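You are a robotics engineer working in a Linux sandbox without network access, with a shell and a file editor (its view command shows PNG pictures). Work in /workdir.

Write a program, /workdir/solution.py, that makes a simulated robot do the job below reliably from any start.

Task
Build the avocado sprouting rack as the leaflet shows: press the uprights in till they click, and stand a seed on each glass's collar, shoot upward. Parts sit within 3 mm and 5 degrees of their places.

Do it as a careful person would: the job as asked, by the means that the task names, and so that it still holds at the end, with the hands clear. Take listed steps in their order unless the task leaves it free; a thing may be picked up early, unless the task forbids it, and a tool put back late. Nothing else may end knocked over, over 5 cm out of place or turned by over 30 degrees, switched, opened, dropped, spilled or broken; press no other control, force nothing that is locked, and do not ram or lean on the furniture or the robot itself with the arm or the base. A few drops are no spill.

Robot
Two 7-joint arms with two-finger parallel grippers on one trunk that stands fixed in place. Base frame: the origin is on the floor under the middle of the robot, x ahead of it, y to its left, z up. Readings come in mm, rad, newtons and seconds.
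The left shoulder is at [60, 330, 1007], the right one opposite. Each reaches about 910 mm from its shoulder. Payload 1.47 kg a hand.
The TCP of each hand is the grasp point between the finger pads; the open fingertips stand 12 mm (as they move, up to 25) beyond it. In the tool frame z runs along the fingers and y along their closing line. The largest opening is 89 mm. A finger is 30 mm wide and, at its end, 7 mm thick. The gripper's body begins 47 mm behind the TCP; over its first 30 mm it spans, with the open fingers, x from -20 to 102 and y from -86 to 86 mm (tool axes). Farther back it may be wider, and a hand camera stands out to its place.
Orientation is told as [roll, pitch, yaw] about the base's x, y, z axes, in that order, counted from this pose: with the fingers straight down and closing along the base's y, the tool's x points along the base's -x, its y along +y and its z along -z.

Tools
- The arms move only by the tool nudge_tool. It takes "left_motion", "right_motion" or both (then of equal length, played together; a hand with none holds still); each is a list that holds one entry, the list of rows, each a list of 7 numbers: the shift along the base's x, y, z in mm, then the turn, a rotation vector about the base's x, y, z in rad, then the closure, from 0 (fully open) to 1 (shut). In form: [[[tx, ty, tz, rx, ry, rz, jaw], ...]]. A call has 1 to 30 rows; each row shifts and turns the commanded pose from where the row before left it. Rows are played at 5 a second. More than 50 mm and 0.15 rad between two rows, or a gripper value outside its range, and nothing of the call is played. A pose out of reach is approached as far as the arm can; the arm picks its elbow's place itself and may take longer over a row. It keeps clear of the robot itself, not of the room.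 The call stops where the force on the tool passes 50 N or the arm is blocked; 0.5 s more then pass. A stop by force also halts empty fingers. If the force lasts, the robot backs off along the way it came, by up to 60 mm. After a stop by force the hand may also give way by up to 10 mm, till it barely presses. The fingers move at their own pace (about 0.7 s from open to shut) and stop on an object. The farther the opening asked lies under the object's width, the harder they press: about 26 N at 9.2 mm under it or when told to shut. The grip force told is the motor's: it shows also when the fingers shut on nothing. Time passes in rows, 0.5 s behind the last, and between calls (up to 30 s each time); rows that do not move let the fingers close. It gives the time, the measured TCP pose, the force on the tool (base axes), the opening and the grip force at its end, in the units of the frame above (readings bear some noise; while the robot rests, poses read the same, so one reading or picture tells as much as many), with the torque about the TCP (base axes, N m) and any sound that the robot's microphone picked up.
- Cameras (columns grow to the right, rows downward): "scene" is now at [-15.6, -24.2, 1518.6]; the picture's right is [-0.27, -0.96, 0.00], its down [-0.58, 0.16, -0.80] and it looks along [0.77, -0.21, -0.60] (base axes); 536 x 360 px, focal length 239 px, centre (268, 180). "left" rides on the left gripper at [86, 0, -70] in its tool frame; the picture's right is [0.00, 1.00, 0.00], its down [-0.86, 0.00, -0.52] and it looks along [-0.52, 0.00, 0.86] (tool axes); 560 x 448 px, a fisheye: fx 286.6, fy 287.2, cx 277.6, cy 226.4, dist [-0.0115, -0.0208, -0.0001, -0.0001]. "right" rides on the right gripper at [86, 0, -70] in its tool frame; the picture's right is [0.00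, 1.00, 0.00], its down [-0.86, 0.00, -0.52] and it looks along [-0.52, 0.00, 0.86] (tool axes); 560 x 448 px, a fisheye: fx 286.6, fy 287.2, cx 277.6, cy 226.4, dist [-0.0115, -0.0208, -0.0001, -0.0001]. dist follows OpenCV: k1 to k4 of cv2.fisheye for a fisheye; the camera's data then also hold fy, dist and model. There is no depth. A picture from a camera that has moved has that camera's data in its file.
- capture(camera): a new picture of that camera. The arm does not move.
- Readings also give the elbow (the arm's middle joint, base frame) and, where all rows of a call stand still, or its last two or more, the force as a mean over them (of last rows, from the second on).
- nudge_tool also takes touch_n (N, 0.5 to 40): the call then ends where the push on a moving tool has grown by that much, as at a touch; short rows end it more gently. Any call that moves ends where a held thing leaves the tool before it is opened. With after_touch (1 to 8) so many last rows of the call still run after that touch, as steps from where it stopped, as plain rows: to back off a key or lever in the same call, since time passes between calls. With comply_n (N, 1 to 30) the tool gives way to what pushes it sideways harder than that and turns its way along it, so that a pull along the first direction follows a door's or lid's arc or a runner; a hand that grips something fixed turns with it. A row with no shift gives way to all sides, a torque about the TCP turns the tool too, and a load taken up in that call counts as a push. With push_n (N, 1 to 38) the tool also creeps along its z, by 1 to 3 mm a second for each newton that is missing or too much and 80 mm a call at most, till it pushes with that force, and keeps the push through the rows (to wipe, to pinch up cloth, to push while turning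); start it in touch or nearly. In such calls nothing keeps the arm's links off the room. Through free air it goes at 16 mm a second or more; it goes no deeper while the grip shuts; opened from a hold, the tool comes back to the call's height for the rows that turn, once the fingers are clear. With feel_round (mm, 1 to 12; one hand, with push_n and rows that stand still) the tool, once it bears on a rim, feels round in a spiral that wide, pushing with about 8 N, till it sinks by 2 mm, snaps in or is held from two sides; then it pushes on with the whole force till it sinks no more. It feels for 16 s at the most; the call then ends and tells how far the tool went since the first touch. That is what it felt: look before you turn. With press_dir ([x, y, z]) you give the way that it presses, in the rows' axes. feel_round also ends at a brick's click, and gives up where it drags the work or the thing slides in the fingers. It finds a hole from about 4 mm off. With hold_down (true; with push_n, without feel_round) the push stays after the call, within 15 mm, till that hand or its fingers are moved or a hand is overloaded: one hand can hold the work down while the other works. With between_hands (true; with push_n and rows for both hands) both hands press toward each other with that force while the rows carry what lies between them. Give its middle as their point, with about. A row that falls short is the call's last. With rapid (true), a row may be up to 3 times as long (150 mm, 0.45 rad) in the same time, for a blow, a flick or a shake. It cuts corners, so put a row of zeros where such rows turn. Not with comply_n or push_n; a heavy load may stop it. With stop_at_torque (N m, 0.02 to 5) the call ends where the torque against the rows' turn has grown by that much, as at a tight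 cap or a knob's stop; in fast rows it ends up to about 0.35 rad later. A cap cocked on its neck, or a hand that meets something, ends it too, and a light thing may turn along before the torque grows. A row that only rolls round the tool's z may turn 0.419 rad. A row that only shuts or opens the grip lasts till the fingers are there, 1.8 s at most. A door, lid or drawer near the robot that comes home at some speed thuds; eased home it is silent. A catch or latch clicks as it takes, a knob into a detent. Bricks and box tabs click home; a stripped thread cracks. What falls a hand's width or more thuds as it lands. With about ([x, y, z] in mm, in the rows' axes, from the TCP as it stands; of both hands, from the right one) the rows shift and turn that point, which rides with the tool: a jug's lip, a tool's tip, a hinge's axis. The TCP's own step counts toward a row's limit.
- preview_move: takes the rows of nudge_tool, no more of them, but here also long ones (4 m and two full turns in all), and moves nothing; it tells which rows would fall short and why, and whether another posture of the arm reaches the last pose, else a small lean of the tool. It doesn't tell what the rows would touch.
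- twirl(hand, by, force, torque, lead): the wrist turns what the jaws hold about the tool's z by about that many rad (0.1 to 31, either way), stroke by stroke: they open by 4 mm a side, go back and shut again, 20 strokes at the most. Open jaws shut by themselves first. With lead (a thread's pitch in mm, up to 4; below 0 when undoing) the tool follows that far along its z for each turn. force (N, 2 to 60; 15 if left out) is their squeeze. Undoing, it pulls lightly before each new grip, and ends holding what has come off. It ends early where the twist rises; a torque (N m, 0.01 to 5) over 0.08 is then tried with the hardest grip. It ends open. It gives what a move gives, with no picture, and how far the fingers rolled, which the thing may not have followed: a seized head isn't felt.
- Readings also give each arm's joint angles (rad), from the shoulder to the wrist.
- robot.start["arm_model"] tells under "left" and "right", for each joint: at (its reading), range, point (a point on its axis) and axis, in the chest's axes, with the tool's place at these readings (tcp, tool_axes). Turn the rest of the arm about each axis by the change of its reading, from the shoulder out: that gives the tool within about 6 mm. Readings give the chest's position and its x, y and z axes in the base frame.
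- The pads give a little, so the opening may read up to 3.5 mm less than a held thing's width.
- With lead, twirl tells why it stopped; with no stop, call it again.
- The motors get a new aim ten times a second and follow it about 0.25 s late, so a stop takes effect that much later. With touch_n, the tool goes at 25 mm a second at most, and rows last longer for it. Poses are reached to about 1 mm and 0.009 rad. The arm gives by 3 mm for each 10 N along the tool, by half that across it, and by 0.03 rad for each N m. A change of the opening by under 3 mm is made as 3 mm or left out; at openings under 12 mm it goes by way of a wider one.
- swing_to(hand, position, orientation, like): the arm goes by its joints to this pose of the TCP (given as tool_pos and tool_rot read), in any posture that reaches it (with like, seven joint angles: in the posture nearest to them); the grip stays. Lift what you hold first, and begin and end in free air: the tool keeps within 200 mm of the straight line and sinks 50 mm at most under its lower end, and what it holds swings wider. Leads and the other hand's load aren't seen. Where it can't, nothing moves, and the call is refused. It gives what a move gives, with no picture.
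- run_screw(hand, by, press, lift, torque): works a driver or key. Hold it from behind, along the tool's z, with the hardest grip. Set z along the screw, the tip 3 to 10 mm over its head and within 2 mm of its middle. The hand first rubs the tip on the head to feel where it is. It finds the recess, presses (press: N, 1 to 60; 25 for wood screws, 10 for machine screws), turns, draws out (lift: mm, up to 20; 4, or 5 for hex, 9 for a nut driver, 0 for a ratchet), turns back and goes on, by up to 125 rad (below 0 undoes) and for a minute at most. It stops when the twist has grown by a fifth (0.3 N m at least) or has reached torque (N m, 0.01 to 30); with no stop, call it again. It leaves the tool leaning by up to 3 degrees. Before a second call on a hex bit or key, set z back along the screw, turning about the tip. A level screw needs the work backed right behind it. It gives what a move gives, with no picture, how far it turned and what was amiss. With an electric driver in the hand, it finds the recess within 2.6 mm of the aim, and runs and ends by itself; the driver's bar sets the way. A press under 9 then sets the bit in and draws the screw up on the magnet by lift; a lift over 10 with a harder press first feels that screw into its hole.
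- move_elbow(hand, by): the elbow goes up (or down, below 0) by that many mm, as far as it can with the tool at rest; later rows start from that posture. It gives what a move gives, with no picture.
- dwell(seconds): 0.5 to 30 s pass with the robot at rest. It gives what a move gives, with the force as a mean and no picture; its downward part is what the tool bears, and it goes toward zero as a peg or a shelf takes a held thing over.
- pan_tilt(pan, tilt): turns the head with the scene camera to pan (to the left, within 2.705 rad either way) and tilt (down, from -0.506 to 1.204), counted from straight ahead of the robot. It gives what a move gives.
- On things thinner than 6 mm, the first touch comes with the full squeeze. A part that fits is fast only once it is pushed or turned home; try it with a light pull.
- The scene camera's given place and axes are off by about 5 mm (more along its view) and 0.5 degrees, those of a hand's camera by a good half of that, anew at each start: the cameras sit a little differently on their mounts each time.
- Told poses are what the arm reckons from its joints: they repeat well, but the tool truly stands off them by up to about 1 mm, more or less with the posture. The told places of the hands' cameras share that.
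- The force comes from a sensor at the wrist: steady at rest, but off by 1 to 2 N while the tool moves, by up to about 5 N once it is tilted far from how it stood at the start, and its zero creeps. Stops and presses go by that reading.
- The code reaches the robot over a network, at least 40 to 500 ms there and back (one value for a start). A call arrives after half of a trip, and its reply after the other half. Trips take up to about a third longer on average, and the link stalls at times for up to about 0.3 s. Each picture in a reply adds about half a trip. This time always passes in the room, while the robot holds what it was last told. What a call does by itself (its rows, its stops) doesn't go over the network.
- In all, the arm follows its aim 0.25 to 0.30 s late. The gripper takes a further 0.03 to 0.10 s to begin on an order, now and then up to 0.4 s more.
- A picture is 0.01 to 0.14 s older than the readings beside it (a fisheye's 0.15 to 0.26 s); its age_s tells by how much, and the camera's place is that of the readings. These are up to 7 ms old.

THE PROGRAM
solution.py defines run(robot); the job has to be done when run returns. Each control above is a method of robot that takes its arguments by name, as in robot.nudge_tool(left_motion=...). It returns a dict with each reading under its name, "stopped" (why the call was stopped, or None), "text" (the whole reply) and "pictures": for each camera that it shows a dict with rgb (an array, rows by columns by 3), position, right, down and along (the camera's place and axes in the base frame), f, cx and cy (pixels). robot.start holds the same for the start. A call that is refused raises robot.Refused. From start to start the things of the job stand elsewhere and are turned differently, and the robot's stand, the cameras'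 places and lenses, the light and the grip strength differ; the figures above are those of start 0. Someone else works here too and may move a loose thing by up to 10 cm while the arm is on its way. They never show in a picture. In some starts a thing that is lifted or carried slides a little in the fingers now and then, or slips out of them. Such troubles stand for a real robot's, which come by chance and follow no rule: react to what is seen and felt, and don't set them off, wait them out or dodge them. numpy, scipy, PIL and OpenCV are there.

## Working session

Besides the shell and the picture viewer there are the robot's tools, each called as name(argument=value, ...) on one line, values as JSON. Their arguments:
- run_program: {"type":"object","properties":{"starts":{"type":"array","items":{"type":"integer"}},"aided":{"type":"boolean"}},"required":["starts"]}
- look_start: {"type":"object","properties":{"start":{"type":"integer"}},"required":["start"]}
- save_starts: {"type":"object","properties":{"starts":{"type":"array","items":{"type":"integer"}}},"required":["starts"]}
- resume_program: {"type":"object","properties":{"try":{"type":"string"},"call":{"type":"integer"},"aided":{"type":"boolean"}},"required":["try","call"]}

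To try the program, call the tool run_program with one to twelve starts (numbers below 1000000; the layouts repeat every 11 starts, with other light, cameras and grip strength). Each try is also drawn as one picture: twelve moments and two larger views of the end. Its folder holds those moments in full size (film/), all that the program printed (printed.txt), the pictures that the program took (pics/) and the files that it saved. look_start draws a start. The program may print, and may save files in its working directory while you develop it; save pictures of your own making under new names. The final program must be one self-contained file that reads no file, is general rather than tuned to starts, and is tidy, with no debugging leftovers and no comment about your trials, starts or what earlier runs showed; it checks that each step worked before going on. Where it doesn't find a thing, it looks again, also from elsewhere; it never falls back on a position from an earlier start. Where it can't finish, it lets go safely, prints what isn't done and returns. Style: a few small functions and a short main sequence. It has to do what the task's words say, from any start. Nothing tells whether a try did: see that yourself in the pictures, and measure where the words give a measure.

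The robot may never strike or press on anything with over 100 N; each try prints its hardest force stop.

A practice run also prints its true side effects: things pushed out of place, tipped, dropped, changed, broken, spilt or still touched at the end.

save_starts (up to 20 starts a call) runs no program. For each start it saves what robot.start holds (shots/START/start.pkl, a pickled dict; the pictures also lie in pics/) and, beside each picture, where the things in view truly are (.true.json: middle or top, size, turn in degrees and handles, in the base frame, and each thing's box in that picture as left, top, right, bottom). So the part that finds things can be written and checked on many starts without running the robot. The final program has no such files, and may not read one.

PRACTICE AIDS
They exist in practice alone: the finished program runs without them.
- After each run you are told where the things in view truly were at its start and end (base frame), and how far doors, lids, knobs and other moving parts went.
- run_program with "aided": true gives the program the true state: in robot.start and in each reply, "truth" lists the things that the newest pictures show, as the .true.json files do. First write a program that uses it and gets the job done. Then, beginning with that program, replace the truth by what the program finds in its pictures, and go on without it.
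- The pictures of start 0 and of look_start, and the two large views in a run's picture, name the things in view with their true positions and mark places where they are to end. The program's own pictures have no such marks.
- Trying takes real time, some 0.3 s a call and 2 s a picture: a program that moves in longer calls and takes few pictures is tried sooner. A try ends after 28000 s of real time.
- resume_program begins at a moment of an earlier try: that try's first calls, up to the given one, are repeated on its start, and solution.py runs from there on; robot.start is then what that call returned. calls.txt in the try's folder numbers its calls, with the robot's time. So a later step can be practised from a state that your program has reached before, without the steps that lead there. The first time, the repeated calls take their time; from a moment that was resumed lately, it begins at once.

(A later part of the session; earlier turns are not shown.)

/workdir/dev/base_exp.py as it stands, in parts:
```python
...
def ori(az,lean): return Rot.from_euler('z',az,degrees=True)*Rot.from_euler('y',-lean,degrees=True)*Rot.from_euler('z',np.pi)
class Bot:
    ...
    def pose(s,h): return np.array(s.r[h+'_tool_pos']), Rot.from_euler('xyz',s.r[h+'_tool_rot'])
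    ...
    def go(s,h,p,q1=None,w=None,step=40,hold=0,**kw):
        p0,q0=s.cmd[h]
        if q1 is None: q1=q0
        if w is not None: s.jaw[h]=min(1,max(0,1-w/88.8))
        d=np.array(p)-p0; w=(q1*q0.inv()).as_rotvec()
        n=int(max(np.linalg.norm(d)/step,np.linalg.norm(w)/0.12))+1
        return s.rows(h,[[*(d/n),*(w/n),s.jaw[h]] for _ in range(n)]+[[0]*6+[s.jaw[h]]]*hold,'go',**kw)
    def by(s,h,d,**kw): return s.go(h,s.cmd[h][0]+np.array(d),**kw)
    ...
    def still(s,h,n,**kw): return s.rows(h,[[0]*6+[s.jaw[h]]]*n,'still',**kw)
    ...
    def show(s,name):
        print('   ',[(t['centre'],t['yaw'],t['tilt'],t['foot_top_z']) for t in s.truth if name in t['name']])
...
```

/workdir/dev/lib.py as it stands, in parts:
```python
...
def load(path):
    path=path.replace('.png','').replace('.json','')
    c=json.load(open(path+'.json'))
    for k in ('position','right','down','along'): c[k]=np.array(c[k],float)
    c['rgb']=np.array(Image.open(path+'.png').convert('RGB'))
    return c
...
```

resume_program(try="runs/011_start5", call=19, aided=true)

```text
start 5: the program ran to its end; ended at 53 s after 15 calls; force stops 0; side effects: sr end0 is still touched; sr end0 does not stay where it was left; picture: runs/012_start5/film.png
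truly, at the start (base frame, mm): rack base middle [703.0, -30.0, 764.0], turned -87.0 degrees; sprouting glass middle [686.0, 209.0, 806.0], turned -87.0 degrees; sprouting glass middle [681.0, 289.0, 806.0], turned -87.0 degrees; sprouting glass middle [765.0, 214.0, 806.0], turned -87.0 degrees; sprouting glass middle [761.0, 293.0, 806.0], turned -87.0 degrees; rack rail middle [593.0, -36.0, 760.0], turned -87.0 degrees; seed collar middle [605.0, -270.0, 763.0], turned -87.0 degrees; sprouted seed middle [761.0, -262.0, 785.0], turned -87.0 degrees; seed collar middle [610.0, -355.0, 763.0], turned -87.0 degrees; sprouted seed middle [765.0, -332.0, 785.0], turned -37.0 degrees; seed collar middle [687.0, -266.0, 763.0], turned -87.0 degrees; sprouted seed middle [829.0, -259.0, 785.0], turned 13.0 degrees; seed collar middle [692.0, -351.0, 763.0], turned -87.0 degrees; sprouted seed middle [833.0, -329.0, 785.0], turned 63.0 degrees; rack upright middle [585.0, 276.0, 800.0], turned -87.0 degrees; rack upright middle [588.0, 212.0, 800.0], turned -87.0 degrees
truly, at the end (base frame, mm): rack base middle [703.0, -30.0, 764.0], turned -87.0 degrees; sprouting glass middle [686.0, 209.0, 806.0], turned -86.0 degrees; sprouting glass middle [681.0, 289.0, 806.0], turned -87.0 degrees; sprouting glass middle [765.0, 214.0, 806.0], turned -87.0 degrees; sprouting glass middle [761.0, 293.0, 806.0], turned -87.0 degrees; rack rail middle [593.0, -36.0, 760.0], turned -87.0 degrees; seed collar middle [605.0, -270.0, 763.0], turned -87.0 degrees; sprouted seed middle [761.0, -262.0, 785.0], turned -87.0 degrees; seed collar middle [610.0, -355.0, 763.0], turned -87.0 degrees; sprouted seed middle [765.0, -332.0, 785.0], turned -37.0 degrees; seed collar middle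 [687.0, -266.0, 763.0], turned -87.0 degrees; sprouted seed middle [829.0, -259.0, 785.0], turned 13.0 degrees; seed collar middle [692.0, -351.0, 763.0], turned -87.0 degrees; sprouted seed middle [833.0, -329.0, 785.0], turned 63.0 degrees; rack upright middle [696.0, 118.0, 803.0], turned -87.0 degrees; rack upright middle [588.0, 212.0, 800.0], turned -87.0 degrees
.7] [-0.2 -0.2  1.7] [ 0.002 -0.     0.002] F [0.2, -0.3, 2.6] T [0.06, 0.05, 0.03] w 0.0 21.6 
    [([695.0, 119.0, 804.0], -87.0, 0, [763.0, 844.0]), ([588.0, 212.0, 800.0], -87.0, 0, [760.0, 841.0])]
go l 39.6 [703.9 120.1 871.7] [ 0.8 -0.1  3.7] [ 0.002 -0.002  0.003] F [-0.2, 0.0, 4.8] T [0.05, 0.03, 0.02] w 0.0 21.8 
    [([695.0, 119.0, 804.0], -87.0, 1, [763.0, 845.0]), ([588.0, 212.0, 800.0], -87.0, 0, [760.0, 841.0])]
go l 41.0 [704.2 119.6 871.6] [ 1.1 -0.6  5.6] [ 0.002 -0.005  0.002] F [0.0, 0.5, 7.6] T [0.02, 0.07, 0.01] w 0.0 22.4 
    [([695.0, 119.0, 804.0], -87.0, 1, [762.0, 845.0]), ([588.0, 212.0, 800.0], -87.0, 0, [760.0, 841.0])]
go l 42.5 [705.  119.7 871.5] [ 1.9 -0.5  7.5] [ 0.    -0.007  0.003] F [-0.2, 0.2, 9.3] T [0.07, 0.04, 0.0] w 0.0 22.2 
    [([696.0, 119.0, 804.0], -87.0, 2, [762.0, 845.0]), ([588.0, 212.0, 800.0], -87.0, 0, [760.0, 841.0])]
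go l 44.0 [705.1 119.6 871.5] [ 2.  -0.6  9.5] [ 0.    -0.009  0.003] F [-1.3, 0.3, 11.9] T [0.09, 0.09, 0.01] w 0.0 22.2 
    [([696.0, 119.0, 804.0], -87.0, 2, [762.0, 845.0]), ([588.0, 212.0, 800.0], -87.0, 0, [760.0, 841.0])]
go l 45.4 [705.1 119.2 871.5] [ 2.  -1.  11.5] [-0.001 -0.009  0.001] F [-1.7, 0.4, 12.9] T [0.12, 0.14, 0.01] w 0.0 21.8 
    [([696.0, 119.0, 804.0], -87.0, 2, [762.0, 845.0]), ([588.0, 212.0, 800.0], -87.0, 0, [760.0, 841.0])]
go l 46.9 [705.3 118.5 871.5] [ 2.2 -1.7 13.5] [ 0.    -0.009  0.001] F [-3.3, 1.0, 16.1] T [0.12, 0.18, -0.01] w 0.0 22.4 
    [([696.0, 119.0, 804.0], -87.0, 3, [762.0, 845.0]), ([588.0, 212.0, 800.0], -87.0, 0, [760.0, 841.0])]
go l 48.4 [705.5 118.5 871.5] [ 2.4 -1.7 15.5] [-0.001 -0.009  0.001] F [-4.2, 1.1, 18.1] T [0.12, 0.23, 0.0] w 0.0 22.1 
    [([696.0, 119.0, 804.0], -87.0, 3, [762.0, 845.0]), ([588.0, 212.0, 800.0], -87.0, 0, [760.0, 841.0])]
go l 49.8 [705.2 118.3 871.4] [ 2.1 -1.9 17.4] [-0.002 -0.012  0.   ] F [-4.2, 1.0, 20.0] T [0.12, 0.26, -0.01] w 0.0 22.0 
    [([696.0, 119.0, 803.0], -87.0, 3, [762.0, 845.0]), ([588.0, 212.0, 800.0], -87.0, 0, [760.0, 841.0])]
go l 51.3 [705.4 117.8 871.2] [ 2.3 -2.4 19.2] [-0.002 -0.012  0.   ] F [-5.1, 1.2, 23.2] T [0.13, 0.35, -0.01] w 0.0 22.2 
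    [([696.0, 118.0, 803.0], -87.0, 3, [762.0, 845.0]), ([588.0, 212.0, 800.0], -87.0, 0, [760.0, 841.0])]
go l 52.8 [705.4 117.8 871.2] [ 2.3 -2.4 21.2] [-0.003 -0.014  0.001] F [-5.3, 1.0, 24.0] T [0.21, 0.38, 0.03] w 0.0 21.0 
    [([696.0, 118.0, 803.0], -87.0, 3, [762.0, 845.0]), ([588.0, 212.0, 800.0], -87.0, 0, [760.0, 841.0])]
```

```bash
cd /workdir; cat dev/base_exp.py > solution.py; cat >> solution.py <<'E'
def run(robot):
    b=Bot(robot); h='left'; b.jaw[h]=1-35/88.8
    q=ori(3,15); low=q.apply([15,0,-25]); p=np.array([695.1,119.8,844.])-low
    b.go(h,p+[0,0,25],q,w=0,hold=2); b.go(h,p+[0,0,1],hold=2)
    for f in (10,18,22,26,30):
        r=b.still(h,15,push_n=f,press_dir=[0,0,-1],hold_down=True); b.truth=r['truth']; b.show('upright')
        if 'snap' in r['text']: break
    b.by(h,[0,0,40])
E
```

```text
(no output)
```

resume_program(try="runs/011_start5", call=19, aided=true)

```text
start 5: the program ran to its end; ended at 55 s after 8 calls; force stops 0; side effects: none; picture: runs/013_start5/film.png
truly, at the start (base frame, mm): rack base middle [703.0, -30.0, 764.0], turned -87.0 degrees; sprouting glass middle [686.0, 209.0, 806.0], turned -87.0 degrees; sprouting glass middle [681.0, 289.0, 806.0], turned -87.0 degrees; sprouting glass middle [765.0, 214.0, 806.0], turned -87.0 degrees; sprouting glass middle [761.0, 293.0, 806.0], turned -87.0 degrees; rack rail middle [593.0, -36.0, 760.0], turned -87.0 degrees; seed collar middle [605.0, -270.0, 763.0], turned -87.0 degrees; sprouted seed middle [761.0, -262.0, 785.0], turned -87.0 degrees; seed collar middle [610.0, -355.0, 763.0], turned -87.0 degrees; sprouted seed middle [765.0, -332.0, 785.0], turned -37.0 degrees; seed collar middle [687.0, -266.0, 763.0], turned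 -87.0 degrees; sprouted seed middle [829.0, -259.0, 785.0], turned 13.0 degrees; seed collar middle [692.0, -351.0, 763.0], turned -87.0 degrees; sprouted seed middle [833.0, -329.0, 785.0], turned 63.0 degrees; rack upright middle [585.0, 276.0, 800.0], turned -87.0 degrees; rack upright middle [588.0, 212.0, 800.0], turned -87.0 degrees
truly, at the end (base frame, mm): rack base middle [704.0, -31.0, 764.0], turned -87.0 degrees; sprouting glass middle [686.0, 209.0, 806.0], turned -86.0 degrees; sprouting glass middle [681.0, 289.0, 806.0], turned -87.0 degrees; sprouting glass middle [765.0, 214.0, 806.0], turned -87.0 degrees; sprouting glass middle [761.0, 293.0, 806.0], turned -87.0 degrees; rack rail middle [593.0, -36.0, 760.0], turned -87.0 degrees; seed collar middle [605.0, -270.0, 763.0], turned -87.0 degrees; sprouted seed middle [761.0, -262.0, 785.0], turned -87.0 degrees; seed collar middle [610.0, -355.0, 763.0], turned -87.0 degrees; sprouted seed middle [765.0, -332.0, 785.0], turned -37.0 degrees; seed collar middle [687.0, -266.0, 763.0], turned -87.0 degrees; sprouted seed middle [829.0, -259.0, 785.0], turned 13.0 degrees; seed collar middle [692.0, -351.0, 763.0], turned -87.0 degrees; sprouted seed middle [833.0, -329.0, 785.0], turned 63.0 degrees; rack upright middle [696.0, 119.0, 803.0], turned -87.0 degrees; rack upright middle [588.0, 212.0, 800.0], turned -87.0 degrees
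go l 33.7 [702.9 120.3 896.3] [-0.2  0.1 -0.7] [ 0.004 -0.003  0.002] F [0.0, -0.4, -0.3] T [0.06, -0.02, 0.01] w 0.0 22.4 
go l 35.0 [702.5 120.2 872.6] [-0.6 -0.  -0.4] [0.003 0.002 0.002] F [-0.2, -0.3, -0.3] T [0.06, -0.03, 0.01] w 0.0 22.8 ['heard: snap']
still l 38.9 [703.3 119.5 870.5] [ 0.2 -0.7 -2.5] [ 0.002 -0.     0.002] F [-3.8, 1.6, 9.4] T [0.12, 0.21, 0.01] w 0.0 22.3 
    [([695.0, 120.0, 803.0], -87.0, 0, [762.0, 843.0]), ([588.0, 212.0, 800.0], -87.0, 0, [760.0, 841.0])]
still l 42.5 [703.7 119.2 870.5] [ 0.4 -0.3  0. ] [-0.002 -0.005 -0.001] F [-7.8, 2.8, 19.5] T [0.13, 0.4, -0.01] w 0.0 21.9 
    [([695.0, 120.0, 803.0], -87.0, 0, [762.0, 843.0]), ([588.0, 212.0, 800.0], -87.0, 0, [760.0, 841.0])]
still l 46.2 [704.4 119.1 870.4] [ 0.7 -0.1 -0.1] [ 0.    -0.004  0.001] F [-7.4, 3.1, 23.4] T [0.15, 0.41, 0.0] w 0.0 21.8 
    [([695.0, 120.0, 803.0], -87.0, 0, [762.0, 843.0]), ([588.0, 212.0, 800.0], -87.0, 0, [760.0, 841.0])]
still l 49.8 [704.9 118.8 870.4] [ 0.5 -0.3  0. ] [0. 0. 0.] F [-8.3, 3.6, 25.5] T [0.23, 0.46, -0.04] w 0.0 22.4 
    [([696.0, 119.0, 803.0], -87.0, 0, [762.0, 843.0]), ([588.0, 212.0, 800.0], -87.0, 0, [760.0, 841.0])]
still l 53.5 [705.5 118.7 870.3] [ 0.6 -0.1 -0.1] [-0.002 -0.001 -0.001] F [-10.6, 3.8, 29.5] T [0.22, 0.56, -0.04] w 0.0 22.4 
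    [([696.0, 119.0, 803.0], -87.0, 0, [762.0, 843.0]), ([588.0, 212.0, 800.0], -87.0, 0, [760.0, 841.0])]
go l 54.7 [702.1 120.2 885.2] [ -3.4   1.5 -25.1] [ 0.001  0.012 -0.   ] F [0.2, -0.2, -0.3] T [0.04, 0.04, 0.01] w 0.0 22.3
```

```bash
cd /workdir; cat dev/base_exp.py > solution.py; cat >> solution.py <<'E'
def run(robot):
    b=Bot(robot); h='left'; b.jaw[h]=1-35/88.8
    q=ori(3,15); low=q.apply([15,0,-25]); p=np.array([695.1,119.8,844.])-low
    b.go(h,p+[0,0,25],q,w=0,hold=2); b.go(h,p+[0,0,5],hold=2,step=8)
    p0=b.pose(h)[0]; c0=b.cmd[h][0].copy(); slope=np.zeros(2)
    b.by(h,[0,0,-7],step=2,hold=2)
    for i in range(10):
        p1=b.pose(h)[0]; c1=b.cmd[h][0]
        d=(p1-p0)-(c1-c0); F=np.array(b.r[h+'_ft_force'])
        free=d[:2]-0.3*F[:2]
        slope=free/max(d[2],4)
        tgt=c0[:2]-slope*(d[2]+3)
        r=b.go(h,[*tgt,c1[2]-3],step=2,hold=2); b.truth=r['truth']; b.show('upright'); print(slope)
        if 'snap' in r['text']: break
    b.by(h,[0,0,40])
E
```

```text
(no output)
```

resume_program(try="runs/011_start5", call=19, aided=true)

```text
start 5: the program ran to its end; ended at 44 s after 8 calls; force stops 0; side effects: none; picture: runs/014_start5/film.png
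truly, at the start (base frame, mm): rack base middle [703.0, -30.0, 764.0], turned -87.0 degrees; sprouting glass middle [686.0, 209.0, 806.0], turned -87.0 degrees; sprouting glass middle [681.0, 289.0, 806.0], turned -87.0 degrees; sprouting glass middle [765.0, 214.0, 806.0], turned -87.0 degrees; sprouting glass middle [761.0, 293.0, 806.0], turned -87.0 degrees; rack rail middle [593.0, -36.0, 760.0], turned -87.0 degrees; seed collar middle [605.0, -270.0, 763.0], turned -87.0 degrees; sprouted seed middle [761.0, -262.0, 785.0], turned -87.0 degrees; seed collar middle [610.0, -355.0, 763.0], turned -87.0 degrees; sprouted seed middle [765.0, -332.0, 785.0], turned -37.0 degrees; seed collar middle [687.0, -266.0, 763.0], turned -87.0 degrees; sprouted seed middle [829.0, -259.0, 785.0], turned 13.0 degrees; seed collar middle [692.0, -351.0, 763.0], turned -87.0 degrees; sprouted seed middle [833.0, -329.0, 785.0], turned 63.0 degrees; rack upright middle [585.0, 276.0, 800.0], turned -87.0 degrees; rack upright middle [588.0, 212.0, 800.0], turned -87.0 degrees
truly, at the end (base frame, mm): rack base middle [703.0, -30.0, 764.0], turned -87.0 degrees; sprouting glass middle [686.0, 209.0, 806.0], turned -86.0 degrees; sprouting glass middle [681.0, 289.0, 806.0], turned -87.0 degrees; sprouting glass middle [765.0, 214.0, 806.0], turned -87.0 degrees; sprouting glass middle [761.0, 293.0, 806.0], turned -87.0 degrees; rack rail middle [593.0, -36.0, 760.0], turned -87.0 degrees; seed collar middle [605.0, -270.0, 763.0], turned -87.0 degrees; sprouted seed middle [761.0, -262.0, 785.0], turned -87.0 degrees; seed collar middle [610.0, -355.0, 763.0], turned -87.0 degrees; sprouted seed middle [765.0, -332.0, 785.0], turned -37.0 degrees; seed collar middle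 [687.0, -266.0, 763.0], turned -87.0 degrees; sprouted seed middle [829.0, -259.0, 785.0], turned 13.0 degrees; seed collar middle [692.0, -351.0, 763.0], turned -87.0 degrees; sprouted seed middle [833.0, -329.0, 785.0], turned 63.0 degrees; rack upright middle [694.0, 120.0, 803.0], turned -87.0 degrees; rack upright middle [588.0, 212.0, 800.0], turned -87.0 degrees
go l 33.7 [702.9 120.3 896.3] [-0.2  0.1 -0.7] [ 0.004 -0.003  0.002] F [0.0, -0.4, -0.3] T [0.06, -0.02, 0.01] w 0.0 22.4 
go l 35.4 [702.8 120.4 876.5] [-0.3  0.2 -0.5] [0.003 0.004 0.002] F [0.0, -0.5, -0.1] T [0.08, 0.0, 0.02] w 0.0 22.8 
go l 37.2 [703.3 119.8 871.7] [ 0.2 -0.4  1.7] [0.003 0.002 0.002] F [-0.1, -0.4, 2.7] T [0.08, 0.02, 0.02] w 0.0 22.3 
go l 38.7 [703.  119.9 871.6] [ 0.6 -0.9  4.6] [ 0.002 -0.001  0.002] F [0.2, -0.3, 5.3] T [0.07, 0.07, 0.02] w 0.0 21.9 
    [([695.0, 119.0, 804.0], -87.0, 0, [763.0, 844.0]), ([588.0, 212.0, 800.0], -87.0, 0, [760.0, 841.0])]
[ 0.1325 -0.12  ]
go l 40.2 [703.7 121.  871.6] [ 1.9 -0.9  7.6] [-0.002 -0.005  0.003] F [0.1, -0.6, 7.4] T [0.03, 0.05, 0.02] w 0.0 22.1 
    [([695.0, 120.0, 804.0], -87.0, 1, [763.0, 845.0]), ([588.0, 212.0, 800.0], -87.0, 0, [760.0, 841.0])]
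[ 0.16254902 -0.2027451 ]
go l 41.7 [703.3 120.3 871.6] [ 3.2 -1.1 10.6] [-0.001 -0.009  0.003] F [0.3, -0.3, 11.0] T [0.09, 0.13, 0.02] w 0.0 22.4 
    [([695.0, 120.0, 804.0], -87.0, 1, [763.0, 844.0]), ([588.0, 212.0, 800.0], -87.0, 0, [760.0, 841.0])]
[ 0.26995643 -0.1064488 ]
go l 43.1 [702.5 120.6 870.6] [ 3.7 -1.1 12.6] [-0.001 -0.01   0.003] F [0.5, 0.0, 14.1] T [0.08, 0.14, 0.0] w 0.0 22.4 ['heard: snap']
    [([694.0, 120.0, 803.0], -87.0, 0, [762.0, 843.0]), ([588.0, 212.0, 800.0], -87.0, 0, [760.0, 841.0])]
[ 0.30689336 -0.1073497 ]
go l 44.3 [699.  122.2 898. ] [ 0.2  0.5 -0. ] [0.003 0.002 0.002] F [0.3, -0.7, -0.2] T [0.11, 0.05, 0.03] w 0.0 22.3
```

```bash
cd /workdir; ls runs/003_start0/pics/*.png runs/004_start0/pics/*.png runs/005_start0/pics/*.png runs/006_start0/pics/*.png runs/007_start0/pics/*.png runs/009_start0/pics/*.png | sed 's/runs\///; s/_start0\/pics//' | tr '\n' ' '; cat dev/mont.py; python3 dev/mont.py pics/a.png 2 1.5 0 shots/3/pics/000_scene.png shots/7/pics/000_scene.png runs/011_start5/pics/*scene.png runs/011_start2/pics/*scene.png
```

```text
003/000_left.png 003/000_right.png 003/000_scene.png 003/007_right.png 003/012_right.png 003/017_right.png 003/021_right.png 003/027_right.png 003/032_right.png 003/037_right.png 003/042_right.png 003/049_left.png 003/054_left.png 003/059_left.png 003/064_left.png 003/068_left.png 004/000_left.png 004/000_right.png 004/000_scene.png 004/036_left.png 004/039_left.png 004/041_left.png 004/043_left.png 004/049_left.png 004/050_right.png 004/053_left.png 004/055_left.png 004/059_left.png 005/000_left.png 005/000_right.png 005/000_scene.png 005/008_right.png 005/010_right.png 005/012_right.png 005/014_right.png 005/017_right.png 005/043_left.png 005/046_left.png 005/053_right.png 005/061_right.png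 005/076_right.png 005/080_right.png 006/082_right.png 006/086_right.png 006/088_right.png 006/092_right.png 006/095_right.png 006/107_right.png 006/111_right.png 006/114_left.png 006/117_left.png 006/120_left.png 006/124_left.png 006/126_left.png 006/129_left.png 006/132_left.png 006/134_left.png 006/138_left.png 006/141_left.png 006/144_left.png 006/147_left.png 006/149_left.png 006/151_left.png 006/155_left.png 006/158_left.png 006/161_left.png 006/164_left.png 006/166_left.png 006/168_left.png 006/172_left.png 006/175_left.png 006/177_left.png 006/181_left.png 007/186_right.png 007/191_right.png 007/194_right.png 007/196_right.png 007/199_right.png 007/203_right.png 007/207_right.png 007/210_right.png 007/213_right.png 007/216_right.png 007/219_right.png 007/223_right.png 007/227_right.png 007/229_right.png 007/232_right.png 007/235_right.png 007/240_right.png 007/243_right.png 007/245_right.png 007/248_right.png 007/253_right.png 009/262_right.png 009/265_right.png 009/267_right.png 009/271_right.png 009/273_right.png 009/276_right.png 009/279_right.png 009/282_right.png 009/284_right.png 009/288_right.png 009/290_right.png 009/293_right.png 009/296_right.png 009/299_right.png 009/302_right.png 009/305_right.png 009/307_right.png 009/310_right.png 009/314_right.png import sys
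from PIL import Image
def mont(files,out,cols=2,scale=1.0,rot=False):
    ims=[Image.open(f).convert('RGB') for f in files]
    if rot: ims=[i.rotate(180) for i in ims]
    ims=[i.resize((int(i.width*scale),int(i.height*scale)),Image.LANCZOS) for i in ims]
    w=max(i.width for i in ims);h=max(i.height for i in ims)
    W=Image.new('RGB',(w*cols,h*((len(ims)+cols-1)//cols)))
    for k,i in enumerate(ims): W.paste(i,((k%cols)*w,(k//cols)*h))
    W.save(out)
if __name__=='__main__':
    mont(sys.argv[5:],sys.argv[1],int(sys.argv[2]),float(sys.argv[3]),int(sys.argv[4]))
```

View /workdir/pics/a.png

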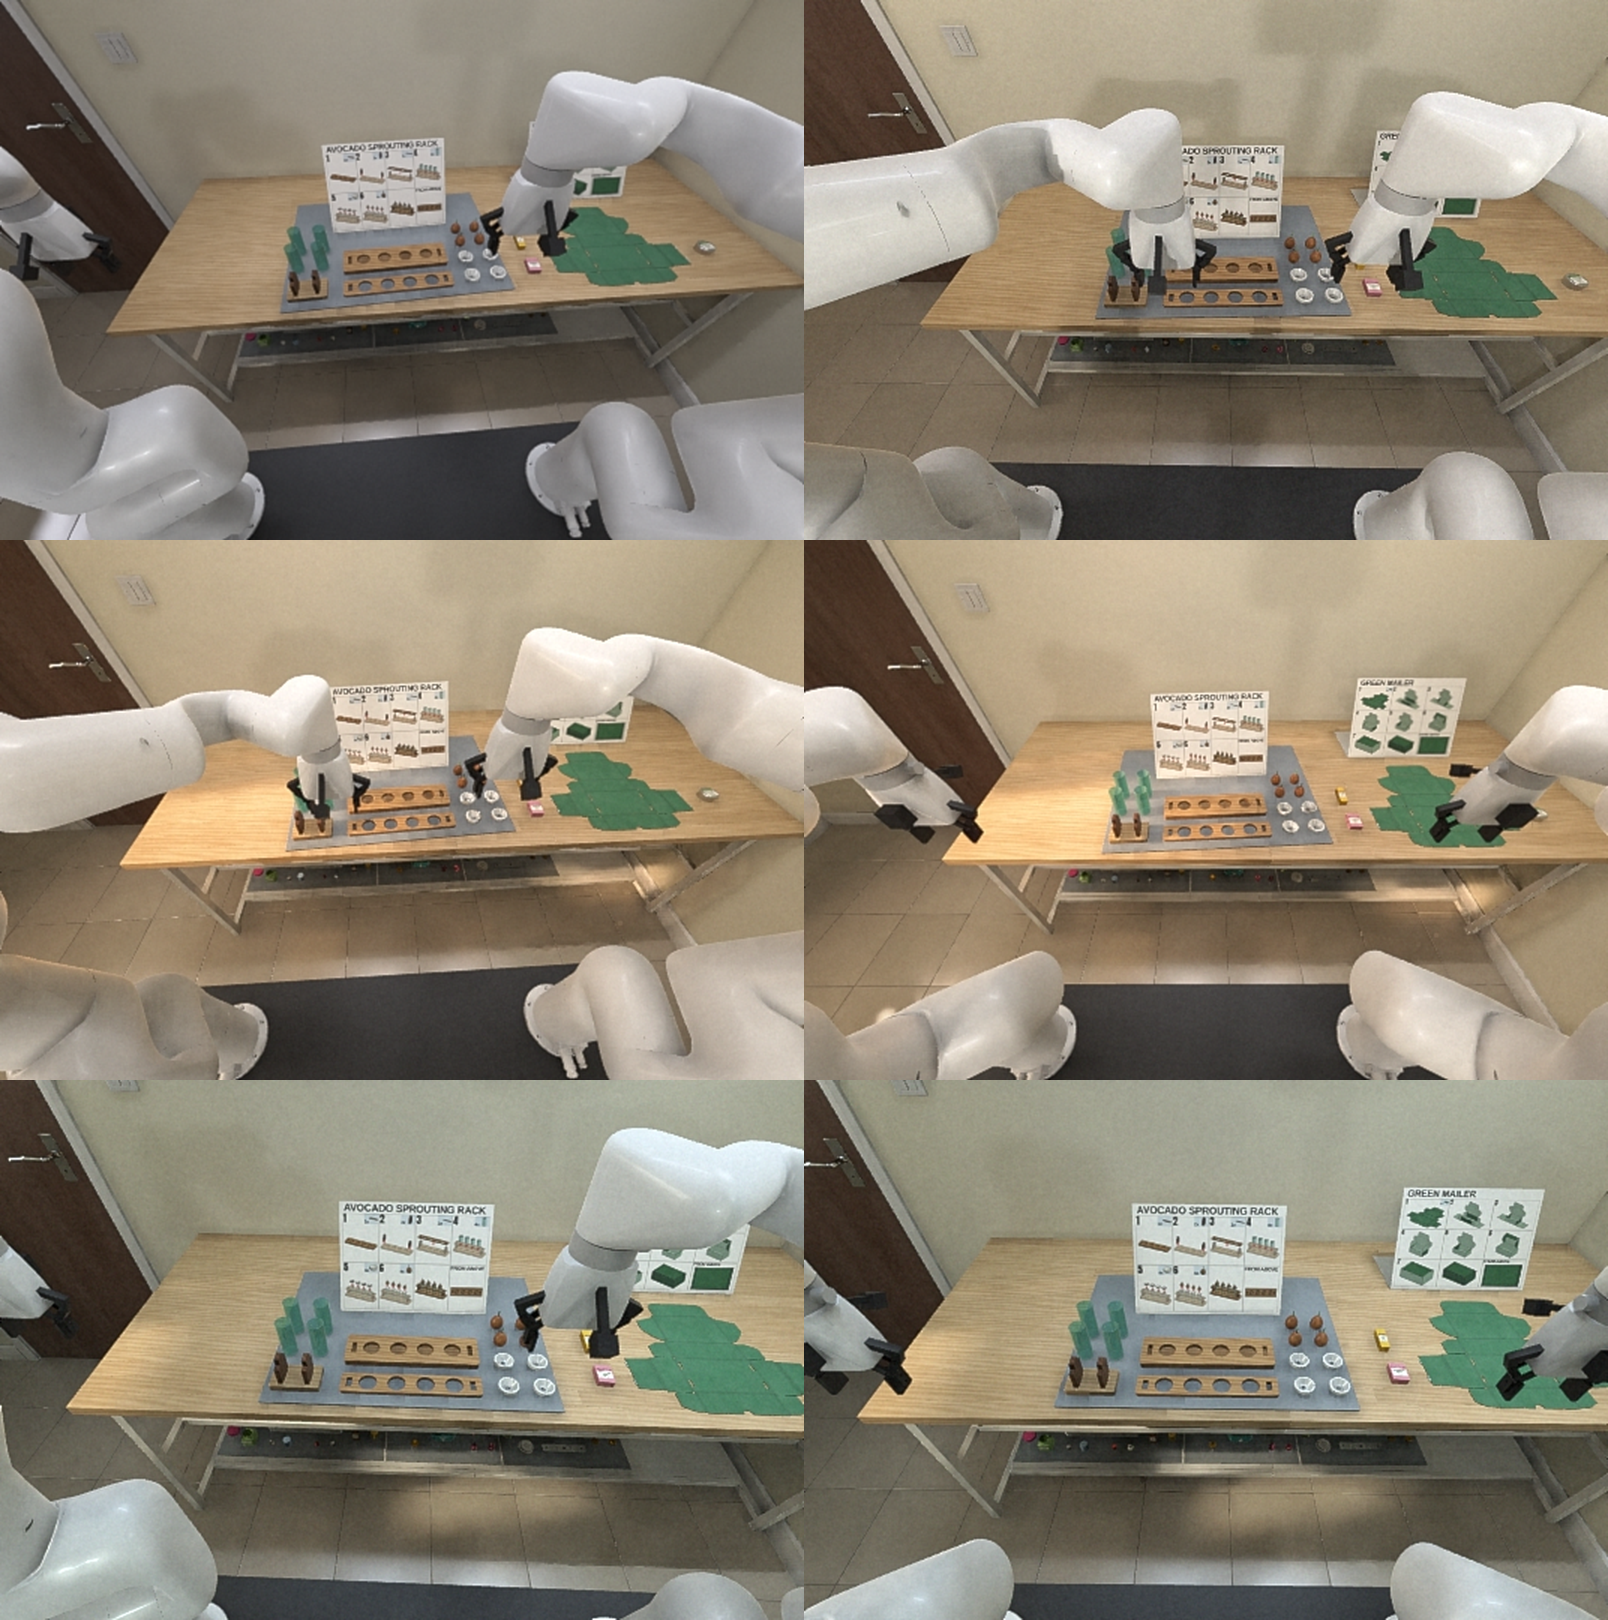

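```bash
cd /workdir; python3 dev/mont.py pics/a.png 3 1 1 runs/003_start0/pics/{007_right,017_right,027_right,049_left,059_left,068_left}.png runs/004_start0/pics/{039_left,043_left,053_left}.png
```

```text
(no output)
```

View /workdir/pics/a.png

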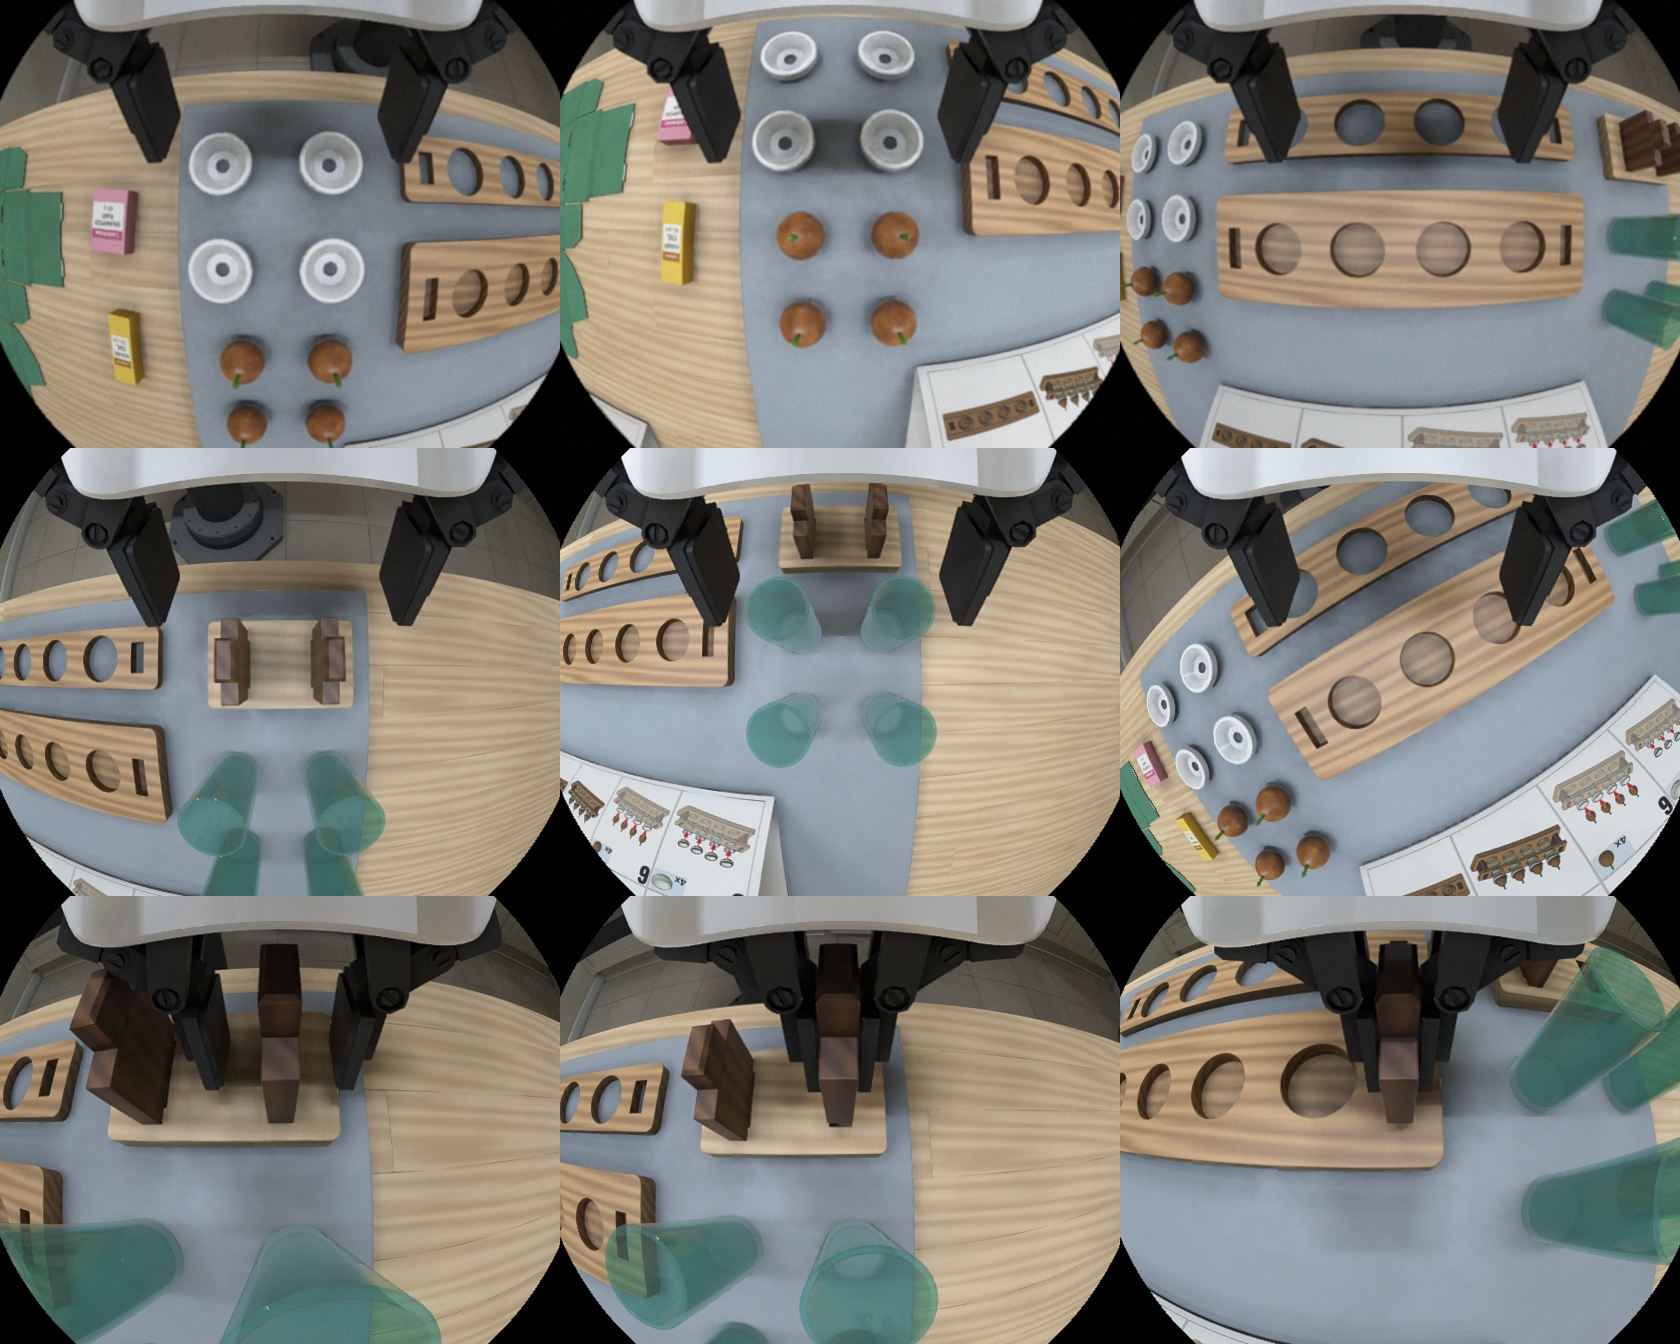

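```bash
cd /workdir; for s in 2 4 5 6 7; do echo == $s; grep -B9 -E "SLID" runs/011_start$s/log.txt | grep -E "off|SLID" | sed -E 's/F\[[^]]*\] //' | cut -c1-140; done | head -90
```

```text
== 2
grip l 20.3 [592.7 306.3 812.8] w12.0 24.3 upright [594.0, 306.0, 800.0] off [  1.  -0. -13.] yaw -90.0 tilt 0 
go l 21.6 [591.9 306.7 847.7] w12.0 23.6 upright [593.0, 307.0, 824.0] off [  1.   0. -24.] yaw -90.0 tilt 8 
go l 22.8 [592.6 306.7 883. ] w12.0 23.7 upright [593.0, 307.0, 859.0] off [  0.   0. -24.] yaw -90.0 tilt 8 
go l 24.1 [617.9 266.3 882.8] w12.0 24.1 upright [619.0, 267.0, 859.0] off [  1.   1. -24.] yaw -90.0 tilt 8 
go l 25.4 [643.9 224.8 883.4] w12.0 23.7 upright [645.0, 225.0, 860.0] off [  1.   0. -23.] yaw -90.0 tilt 8 
go l 26.8 [668.7 184.7 882.1] w12.0 24.3 upright [670.0, 185.0, 859.0] off [  1.   0. -23.] yaw -90.0 tilt 8 
go l 28.0 [694.1 144.7 882.9] w12.0 23.7 upright [695.0, 145.0, 859.0] off [  1.   0. -24.] yaw -90.0 tilt 8 
SLID upright [ -0.4   0.6 -11.1]
go r 405.3 [ 734.3 -314.4  841.8] w34.8 23.7 sprouted [741.0, -313.0, 829.0] off [  7.   1. -13.] yaw -39.0 tilt 2 
go r 406.5 [ 734.1 -314.2  887.7] w34.8 23.5 sprouted [741.0, -313.0, 875.0] off [  7.   1. -13.] yaw -39.0 tilt 2 
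go r 407.8 [ 733.9 -313.9  933. ] w34.8 24.4 sprouted [741.0, -313.0, 920.0] off [  7.   1. -13.] yaw -39.0 tilt 2 
go r 409.2 [ 726.2 -258.   933.4] w34.8 23.5 sprouted [733.0, -257.0, 921.0] off [  7.   1. -12.] yaw -39.0 tilt 2 
go r 410.9 [ 719.2 -201.3  932.5] w34.8 23.7 sprouted [726.0, -200.0, 920.0] off [  7.   1. -12.] yaw -39.0 tilt 2 
go r 412.4 [ 711.8 -144.6  932.6] w32.4 24.2 sprouted [719.0, -143.0, 915.0] off [  7.   2. -18.] yaw -40.0 tilt 1 
go r 413.9 [704.8 -88.3 933.8] w4.4 21.5 sprouted [723.0, -84.0, 899.0] off [ 18.   4. -35.] yaw -35.0 tilt 1 
go r 416.1 [696.4 -31.  933.3] w4.4 21.9 sprouted [719.0, -25.0, 899.0] off [ 23.   6. -34.] yaw -26.0 tilt 12 
go r 417.7 [689.   25.2 933.9] w4.4 22.2 sprouted [718.0, 32.0, 902.0] off [ 29.   7. -32.] yaw -20.0 tilt 27 
SLID sprouted [ 22.3   5.9 -18.9]
== 4
go r 54.8 [592.5 169.7 846.9] w11.9 25.9 upright [594.0, 170.0, 836.0] off [  2.   0. -11.] yaw -90.0 tilt 0 
go r 55.8 [592.7 170.  881.9] w11.9 26.0 upright [594.0, 170.0, 871.0] off [  1.   0. -11.] yaw -90.0 tilt 0 
go r 57.0 [607.1 113.4 881.6] w11.9 26.2 upright [609.0, 113.0, 867.0] off [  2.  -0. -15.] yaw -90.0 tilt 2 
go r 58.3 [622.2  57.9 881.5] w11.9 25.7 upright [624.0, 58.0, 867.0] off [  2.   0. -14.] yaw -90.0 tilt 2 
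go r 60.3 [637.9   0.8 881.9] w11.9 26.0 upright [640.0, 1.0, 868.0] off [  2.   0. -14.] yaw -90.0 tilt 2 
go r 62.3 [653.9 -57.1 882.2] w11.9 25.4 upright [656.0, -57.0, 868.0] off [  2.   0. -14.] yaw -90.0 tilt 2 
go r 63.7 [ 667.9 -113.1  881.9] w11.9 26.3 upright [670.0, -113.0, 868.0] off [  2.   0. -14.] yaw -90.0 tilt 2 
go r 65.7 [ 682.9 -169.4  882.5] w11.9 26.1 upright [685.0, -170.0, 868.0] off [  2.  -1. -14.] yaw -90.0 tilt 2 
go r 67.0 [ 698.4 -226.8  882.6] w11.9 25.5 upright [700.0, -227.0, 868.0] off [  2.  -0. -15.] yaw -90.0 tilt 2 
SLID upright [ 0.4 -0.5 -3.7]
grip r 93.9 [587.6 -83.8 780.3] w58.1 25.6 rail [588.0, -79.0, 760.0] off [  0.   5. -20.] yaw -90.0 tilt 0 
go r 95.1 [587.4 -83.5 830. ] w58.1 26.0 rail [588.0, -79.0, 810.0] off [  1.   4. -20.] yaw -90.0 tilt 0 
go r 96.5 [587.9 -84.  881.1] w0.0 21.0 rail [585.0, -79.0, 760.0] off [  -3.    5. -121.] yaw -91.0 tilt 0 ['stopped in row 3 (right hand):
go r 97.7 [643.2 -83.2 880.5] w0.0 21.2 rail [585.0, -79.0, 760.0] off [ -58.    4. -120.] yaw -91.0 tilt 0 
go r 98.9 [698.7 -81.7 879.9] w0.0 21.2 rail [585.0, -79.0, 760.0] off [-114.    3. -120.] yaw -91.0 tilt 0 
SLID rail [-114.1   -2.1  -99.6]
== 5
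grip r 325.1 [ 689.5 -351.1  783.6] w48.8 27.1 collar [692.0, -350.0, 764.0] off [  2.   1. -20.] yaw -87.0 tilt 1 
go r 326.2 [ 689.1 -351.1  828.3] w48.8 28.0 collar [691.0, -350.0, 809.0] off [  2.   1. -19.] yaw -87.0 tilt 1 
go r 327.4 [ 689.8 -351.2  873.2] w48.8 28.1 collar [692.0, -351.0, 853.0] off [  2.   0. -20.] yaw -87.0 tilt 1 
go r 328.5 [ 689.2 -350.9  918.1] w48.8 27.8 collar [691.0, -350.0, 898.0] off [  2.   1. -20.] yaw -87.0 tilt 1 
go r 329.8 [ 694.  -297.4  917.9] w48.8 27.9 collar [696.0, -297.0, 898.0] off [  2.   0. -20.] yaw -87.0 tilt 1 
go r 331.0 [ 697.9 -244.2  918.6] w48.8 27.7 collar [700.0, -244.0, 899.0] off [  2.   0. -20.] yaw -87.0 tilt 1 
go r 332.4 [ 701.8 -189.8  918.2] w48.3 27.3 collar [704.0, -189.0, 896.0] off [  2.   1. -22.] yaw -90.0 tilt 3 
go r 333.7 [ 705.3 -135.2  918.1] w48.3 27.0 collar [708.0, -135.0, 896.0] off [  3.   0. -22.] yaw -90.0 tilt 3 
SLID collar [ 0.2 -0.9 -2.5]
== 6
grip l 187.6 [768.6 161.  857.1] w41.6 28.0 glass [772.0, 160.0, 806.0] off [  3.  -1. -51.] yaw -90.0 tilt 0 
go l 189.0 [768.2 160.8 898.6] w41.6 27.6 glass [771.0, 160.0, 847.0] off [  3.  -1. -52.] yaw -90.0 tilt 0 
go l 190.2 [768.4 160.7 940.1] w41.6 28.3 glass [771.0, 160.0, 889.0] off [  3.  -1. -51.] yaw -90.0 tilt 0 
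go l 191.5 [769.1 160.7 982.1] w41.6 28.0 glass [772.0, 160.0, 931.0] off [  3.  -1. -51.] yaw -90.0 tilt 0 
go l 193.0 [749.1 109.7 981.8] w41.6 27.6 glass [752.0, 108.0, 931.0] off [  3.  -2. -51.] yaw -90.0 tilt 0 
go l 194.4 [730.1  60.1 982. ] w41.6 27.6 glass [733.0, 59.0, 931.0] off [  3.  -1. -51.] yaw -90.0 tilt 0 
go l 195.7 [711.7   7.4 981.4] w41.6 27.7 glass [715.0, 7.0, 926.0] off [  3.  -0. -55.] yaw -90.0 tilt 0 
go l 197.1 [692.4 -44.1 982.5] w41.6 27.8 glass [695.0, -45.0, 927.0] off [  3.  -1. -56.] yaw -90.0 tilt 0 
SLID glass [-0.8  0.1 -4.4]
== 7
go r 58.0 [585.2 206.8 847. ] w11.8 21.0 upright [589.0, 207.0, 836.0] off [  4.   0. -11.] yaw -88.0 tilt 0 
go r 59.2 [585.6 206.5 882.2] w11.8 20.7 upright [589.0, 207.0, 871.0] off [  3.   0. -11.] yaw -88.0 tilt 0 
go r 60.6 [601.5 150.  881.7] w11.8 20.9 upright [605.0, 150.0, 871.0] off [  4.   0. -11.] yaw -88.0 tilt 0 
go r 62.1 [617.4  93.9 881.8] w11.8 21.0 upright [621.0, 94.0, 871.0] off [  4.   0. -11.] yaw -88.0 tilt 0 
go r 63.5 [633.9  37.4 882.2] w11.8 21.0 upright [637.0, 38.0, 871.0] off [  3.   1. -11.] yaw -88.0 tilt 0 
go r 65.0 [650.2 -19.6 881.9] w11.8 20.8 upright [653.0, -19.0, 871.0] off [  3.   1. -11.] yaw -88.0 tilt 0 
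go r 66.5 [666.4 -74.5 881.8] w11.8 20.9 upright [670.0, -74.0, 868.0] off [  4.   0. -14.] yaw -88.0 tilt 3 
go r 68.6 [ 682.9 -130.1  881.8] w11.8 21.0 upright [686.0, -130.0, 868.0] off [  3.   0. -14.] yaw -88.0 tilt 3 
go r 69.9 [ 698.  -185.   882.4] w11.8 20.6 upright [701.0, -184.0, 868.0] off [  3.   1. -14.] yaw -88.0 tilt 3 
SLID upright [-0.3  0.3 -2.9]
grip r 322.2 [ 675.3 -360.5  785.6] w48.5 20.8 collar [678.0, -360.0, 764.0] off [  3.   0. -22.] yaw -89.0 tilt 0 
go r 323.3 [ 674.9 -360.3  830.2] w48.5 21.0 collar [678.0, -360.0, 808.0] off [  3.   0. -22.] yaw -89.0 tilt 0 
go r 324.4 [ 675.2 -360.2  874.9] w48.5 21.5 collar [678.0, -360.0, 853.0] off [  3.   0. -22.] yaw -89.0 tilt 0 
go r 325.5 [ 675.3 -360.6  919.8] w48.5 21.1 collar [678.0, -360.0, 898.0] off [  3.   1. -22.] yaw -89.0 tilt 0 
go r 327.6 [ 681.3 -306.1  920.5] w48.5 21.0 collar [684.0, -305.0, 898.0] off [  3.   1. -22.] yaw -89.0 tilt 0 
go r 328.9 [ 686.9 -252.4  920.4] w48.5 21.3 collar [690.0, -252.0, 898.0] off [  3.   0. -22.] yaw -89.0 tilt 0 
go r 330.2 [ 692.8 -198.7  920.9] w48.5 20.7 collar [696.0, -198.0, 899.0] off [  3.   1. -22.] yaw -89.0 tilt 0 
go r 331.5 [ 698.7 -144.8  920.5] w48.5 21.0 collar [701.0, -144.0, 894.0] off [  2.   1. -26.] yaw -90.0 tilt 0 
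SLID collar [-0.4  0.3 -4.9]
```

```bash
cd /workdir; python3 dev/mont.py pics/a.png 3 1 1 runs/006_start0/pics/{088_right,095_right,120_left,126_left,161_left}.png runs/007_start0/pics/{196_right,199_right}.png runs/009_start0/pics/{265_right,273_right}.png; python3 -c "
import json
d=json.load(open('shots/0/pics/000_scene.true.json'))
d=d if isinstance(d,list) else list(d.values())[0]
seen=set()
for t in d:
    if t['name'] not in seen: print(t); seen.add(t['name'])
"
```

```text
Traceback (most recent call last):
  File "<string>", line 6, in <module>
    for t in d:
             ^
TypeError: 'float' object is not iterable
```

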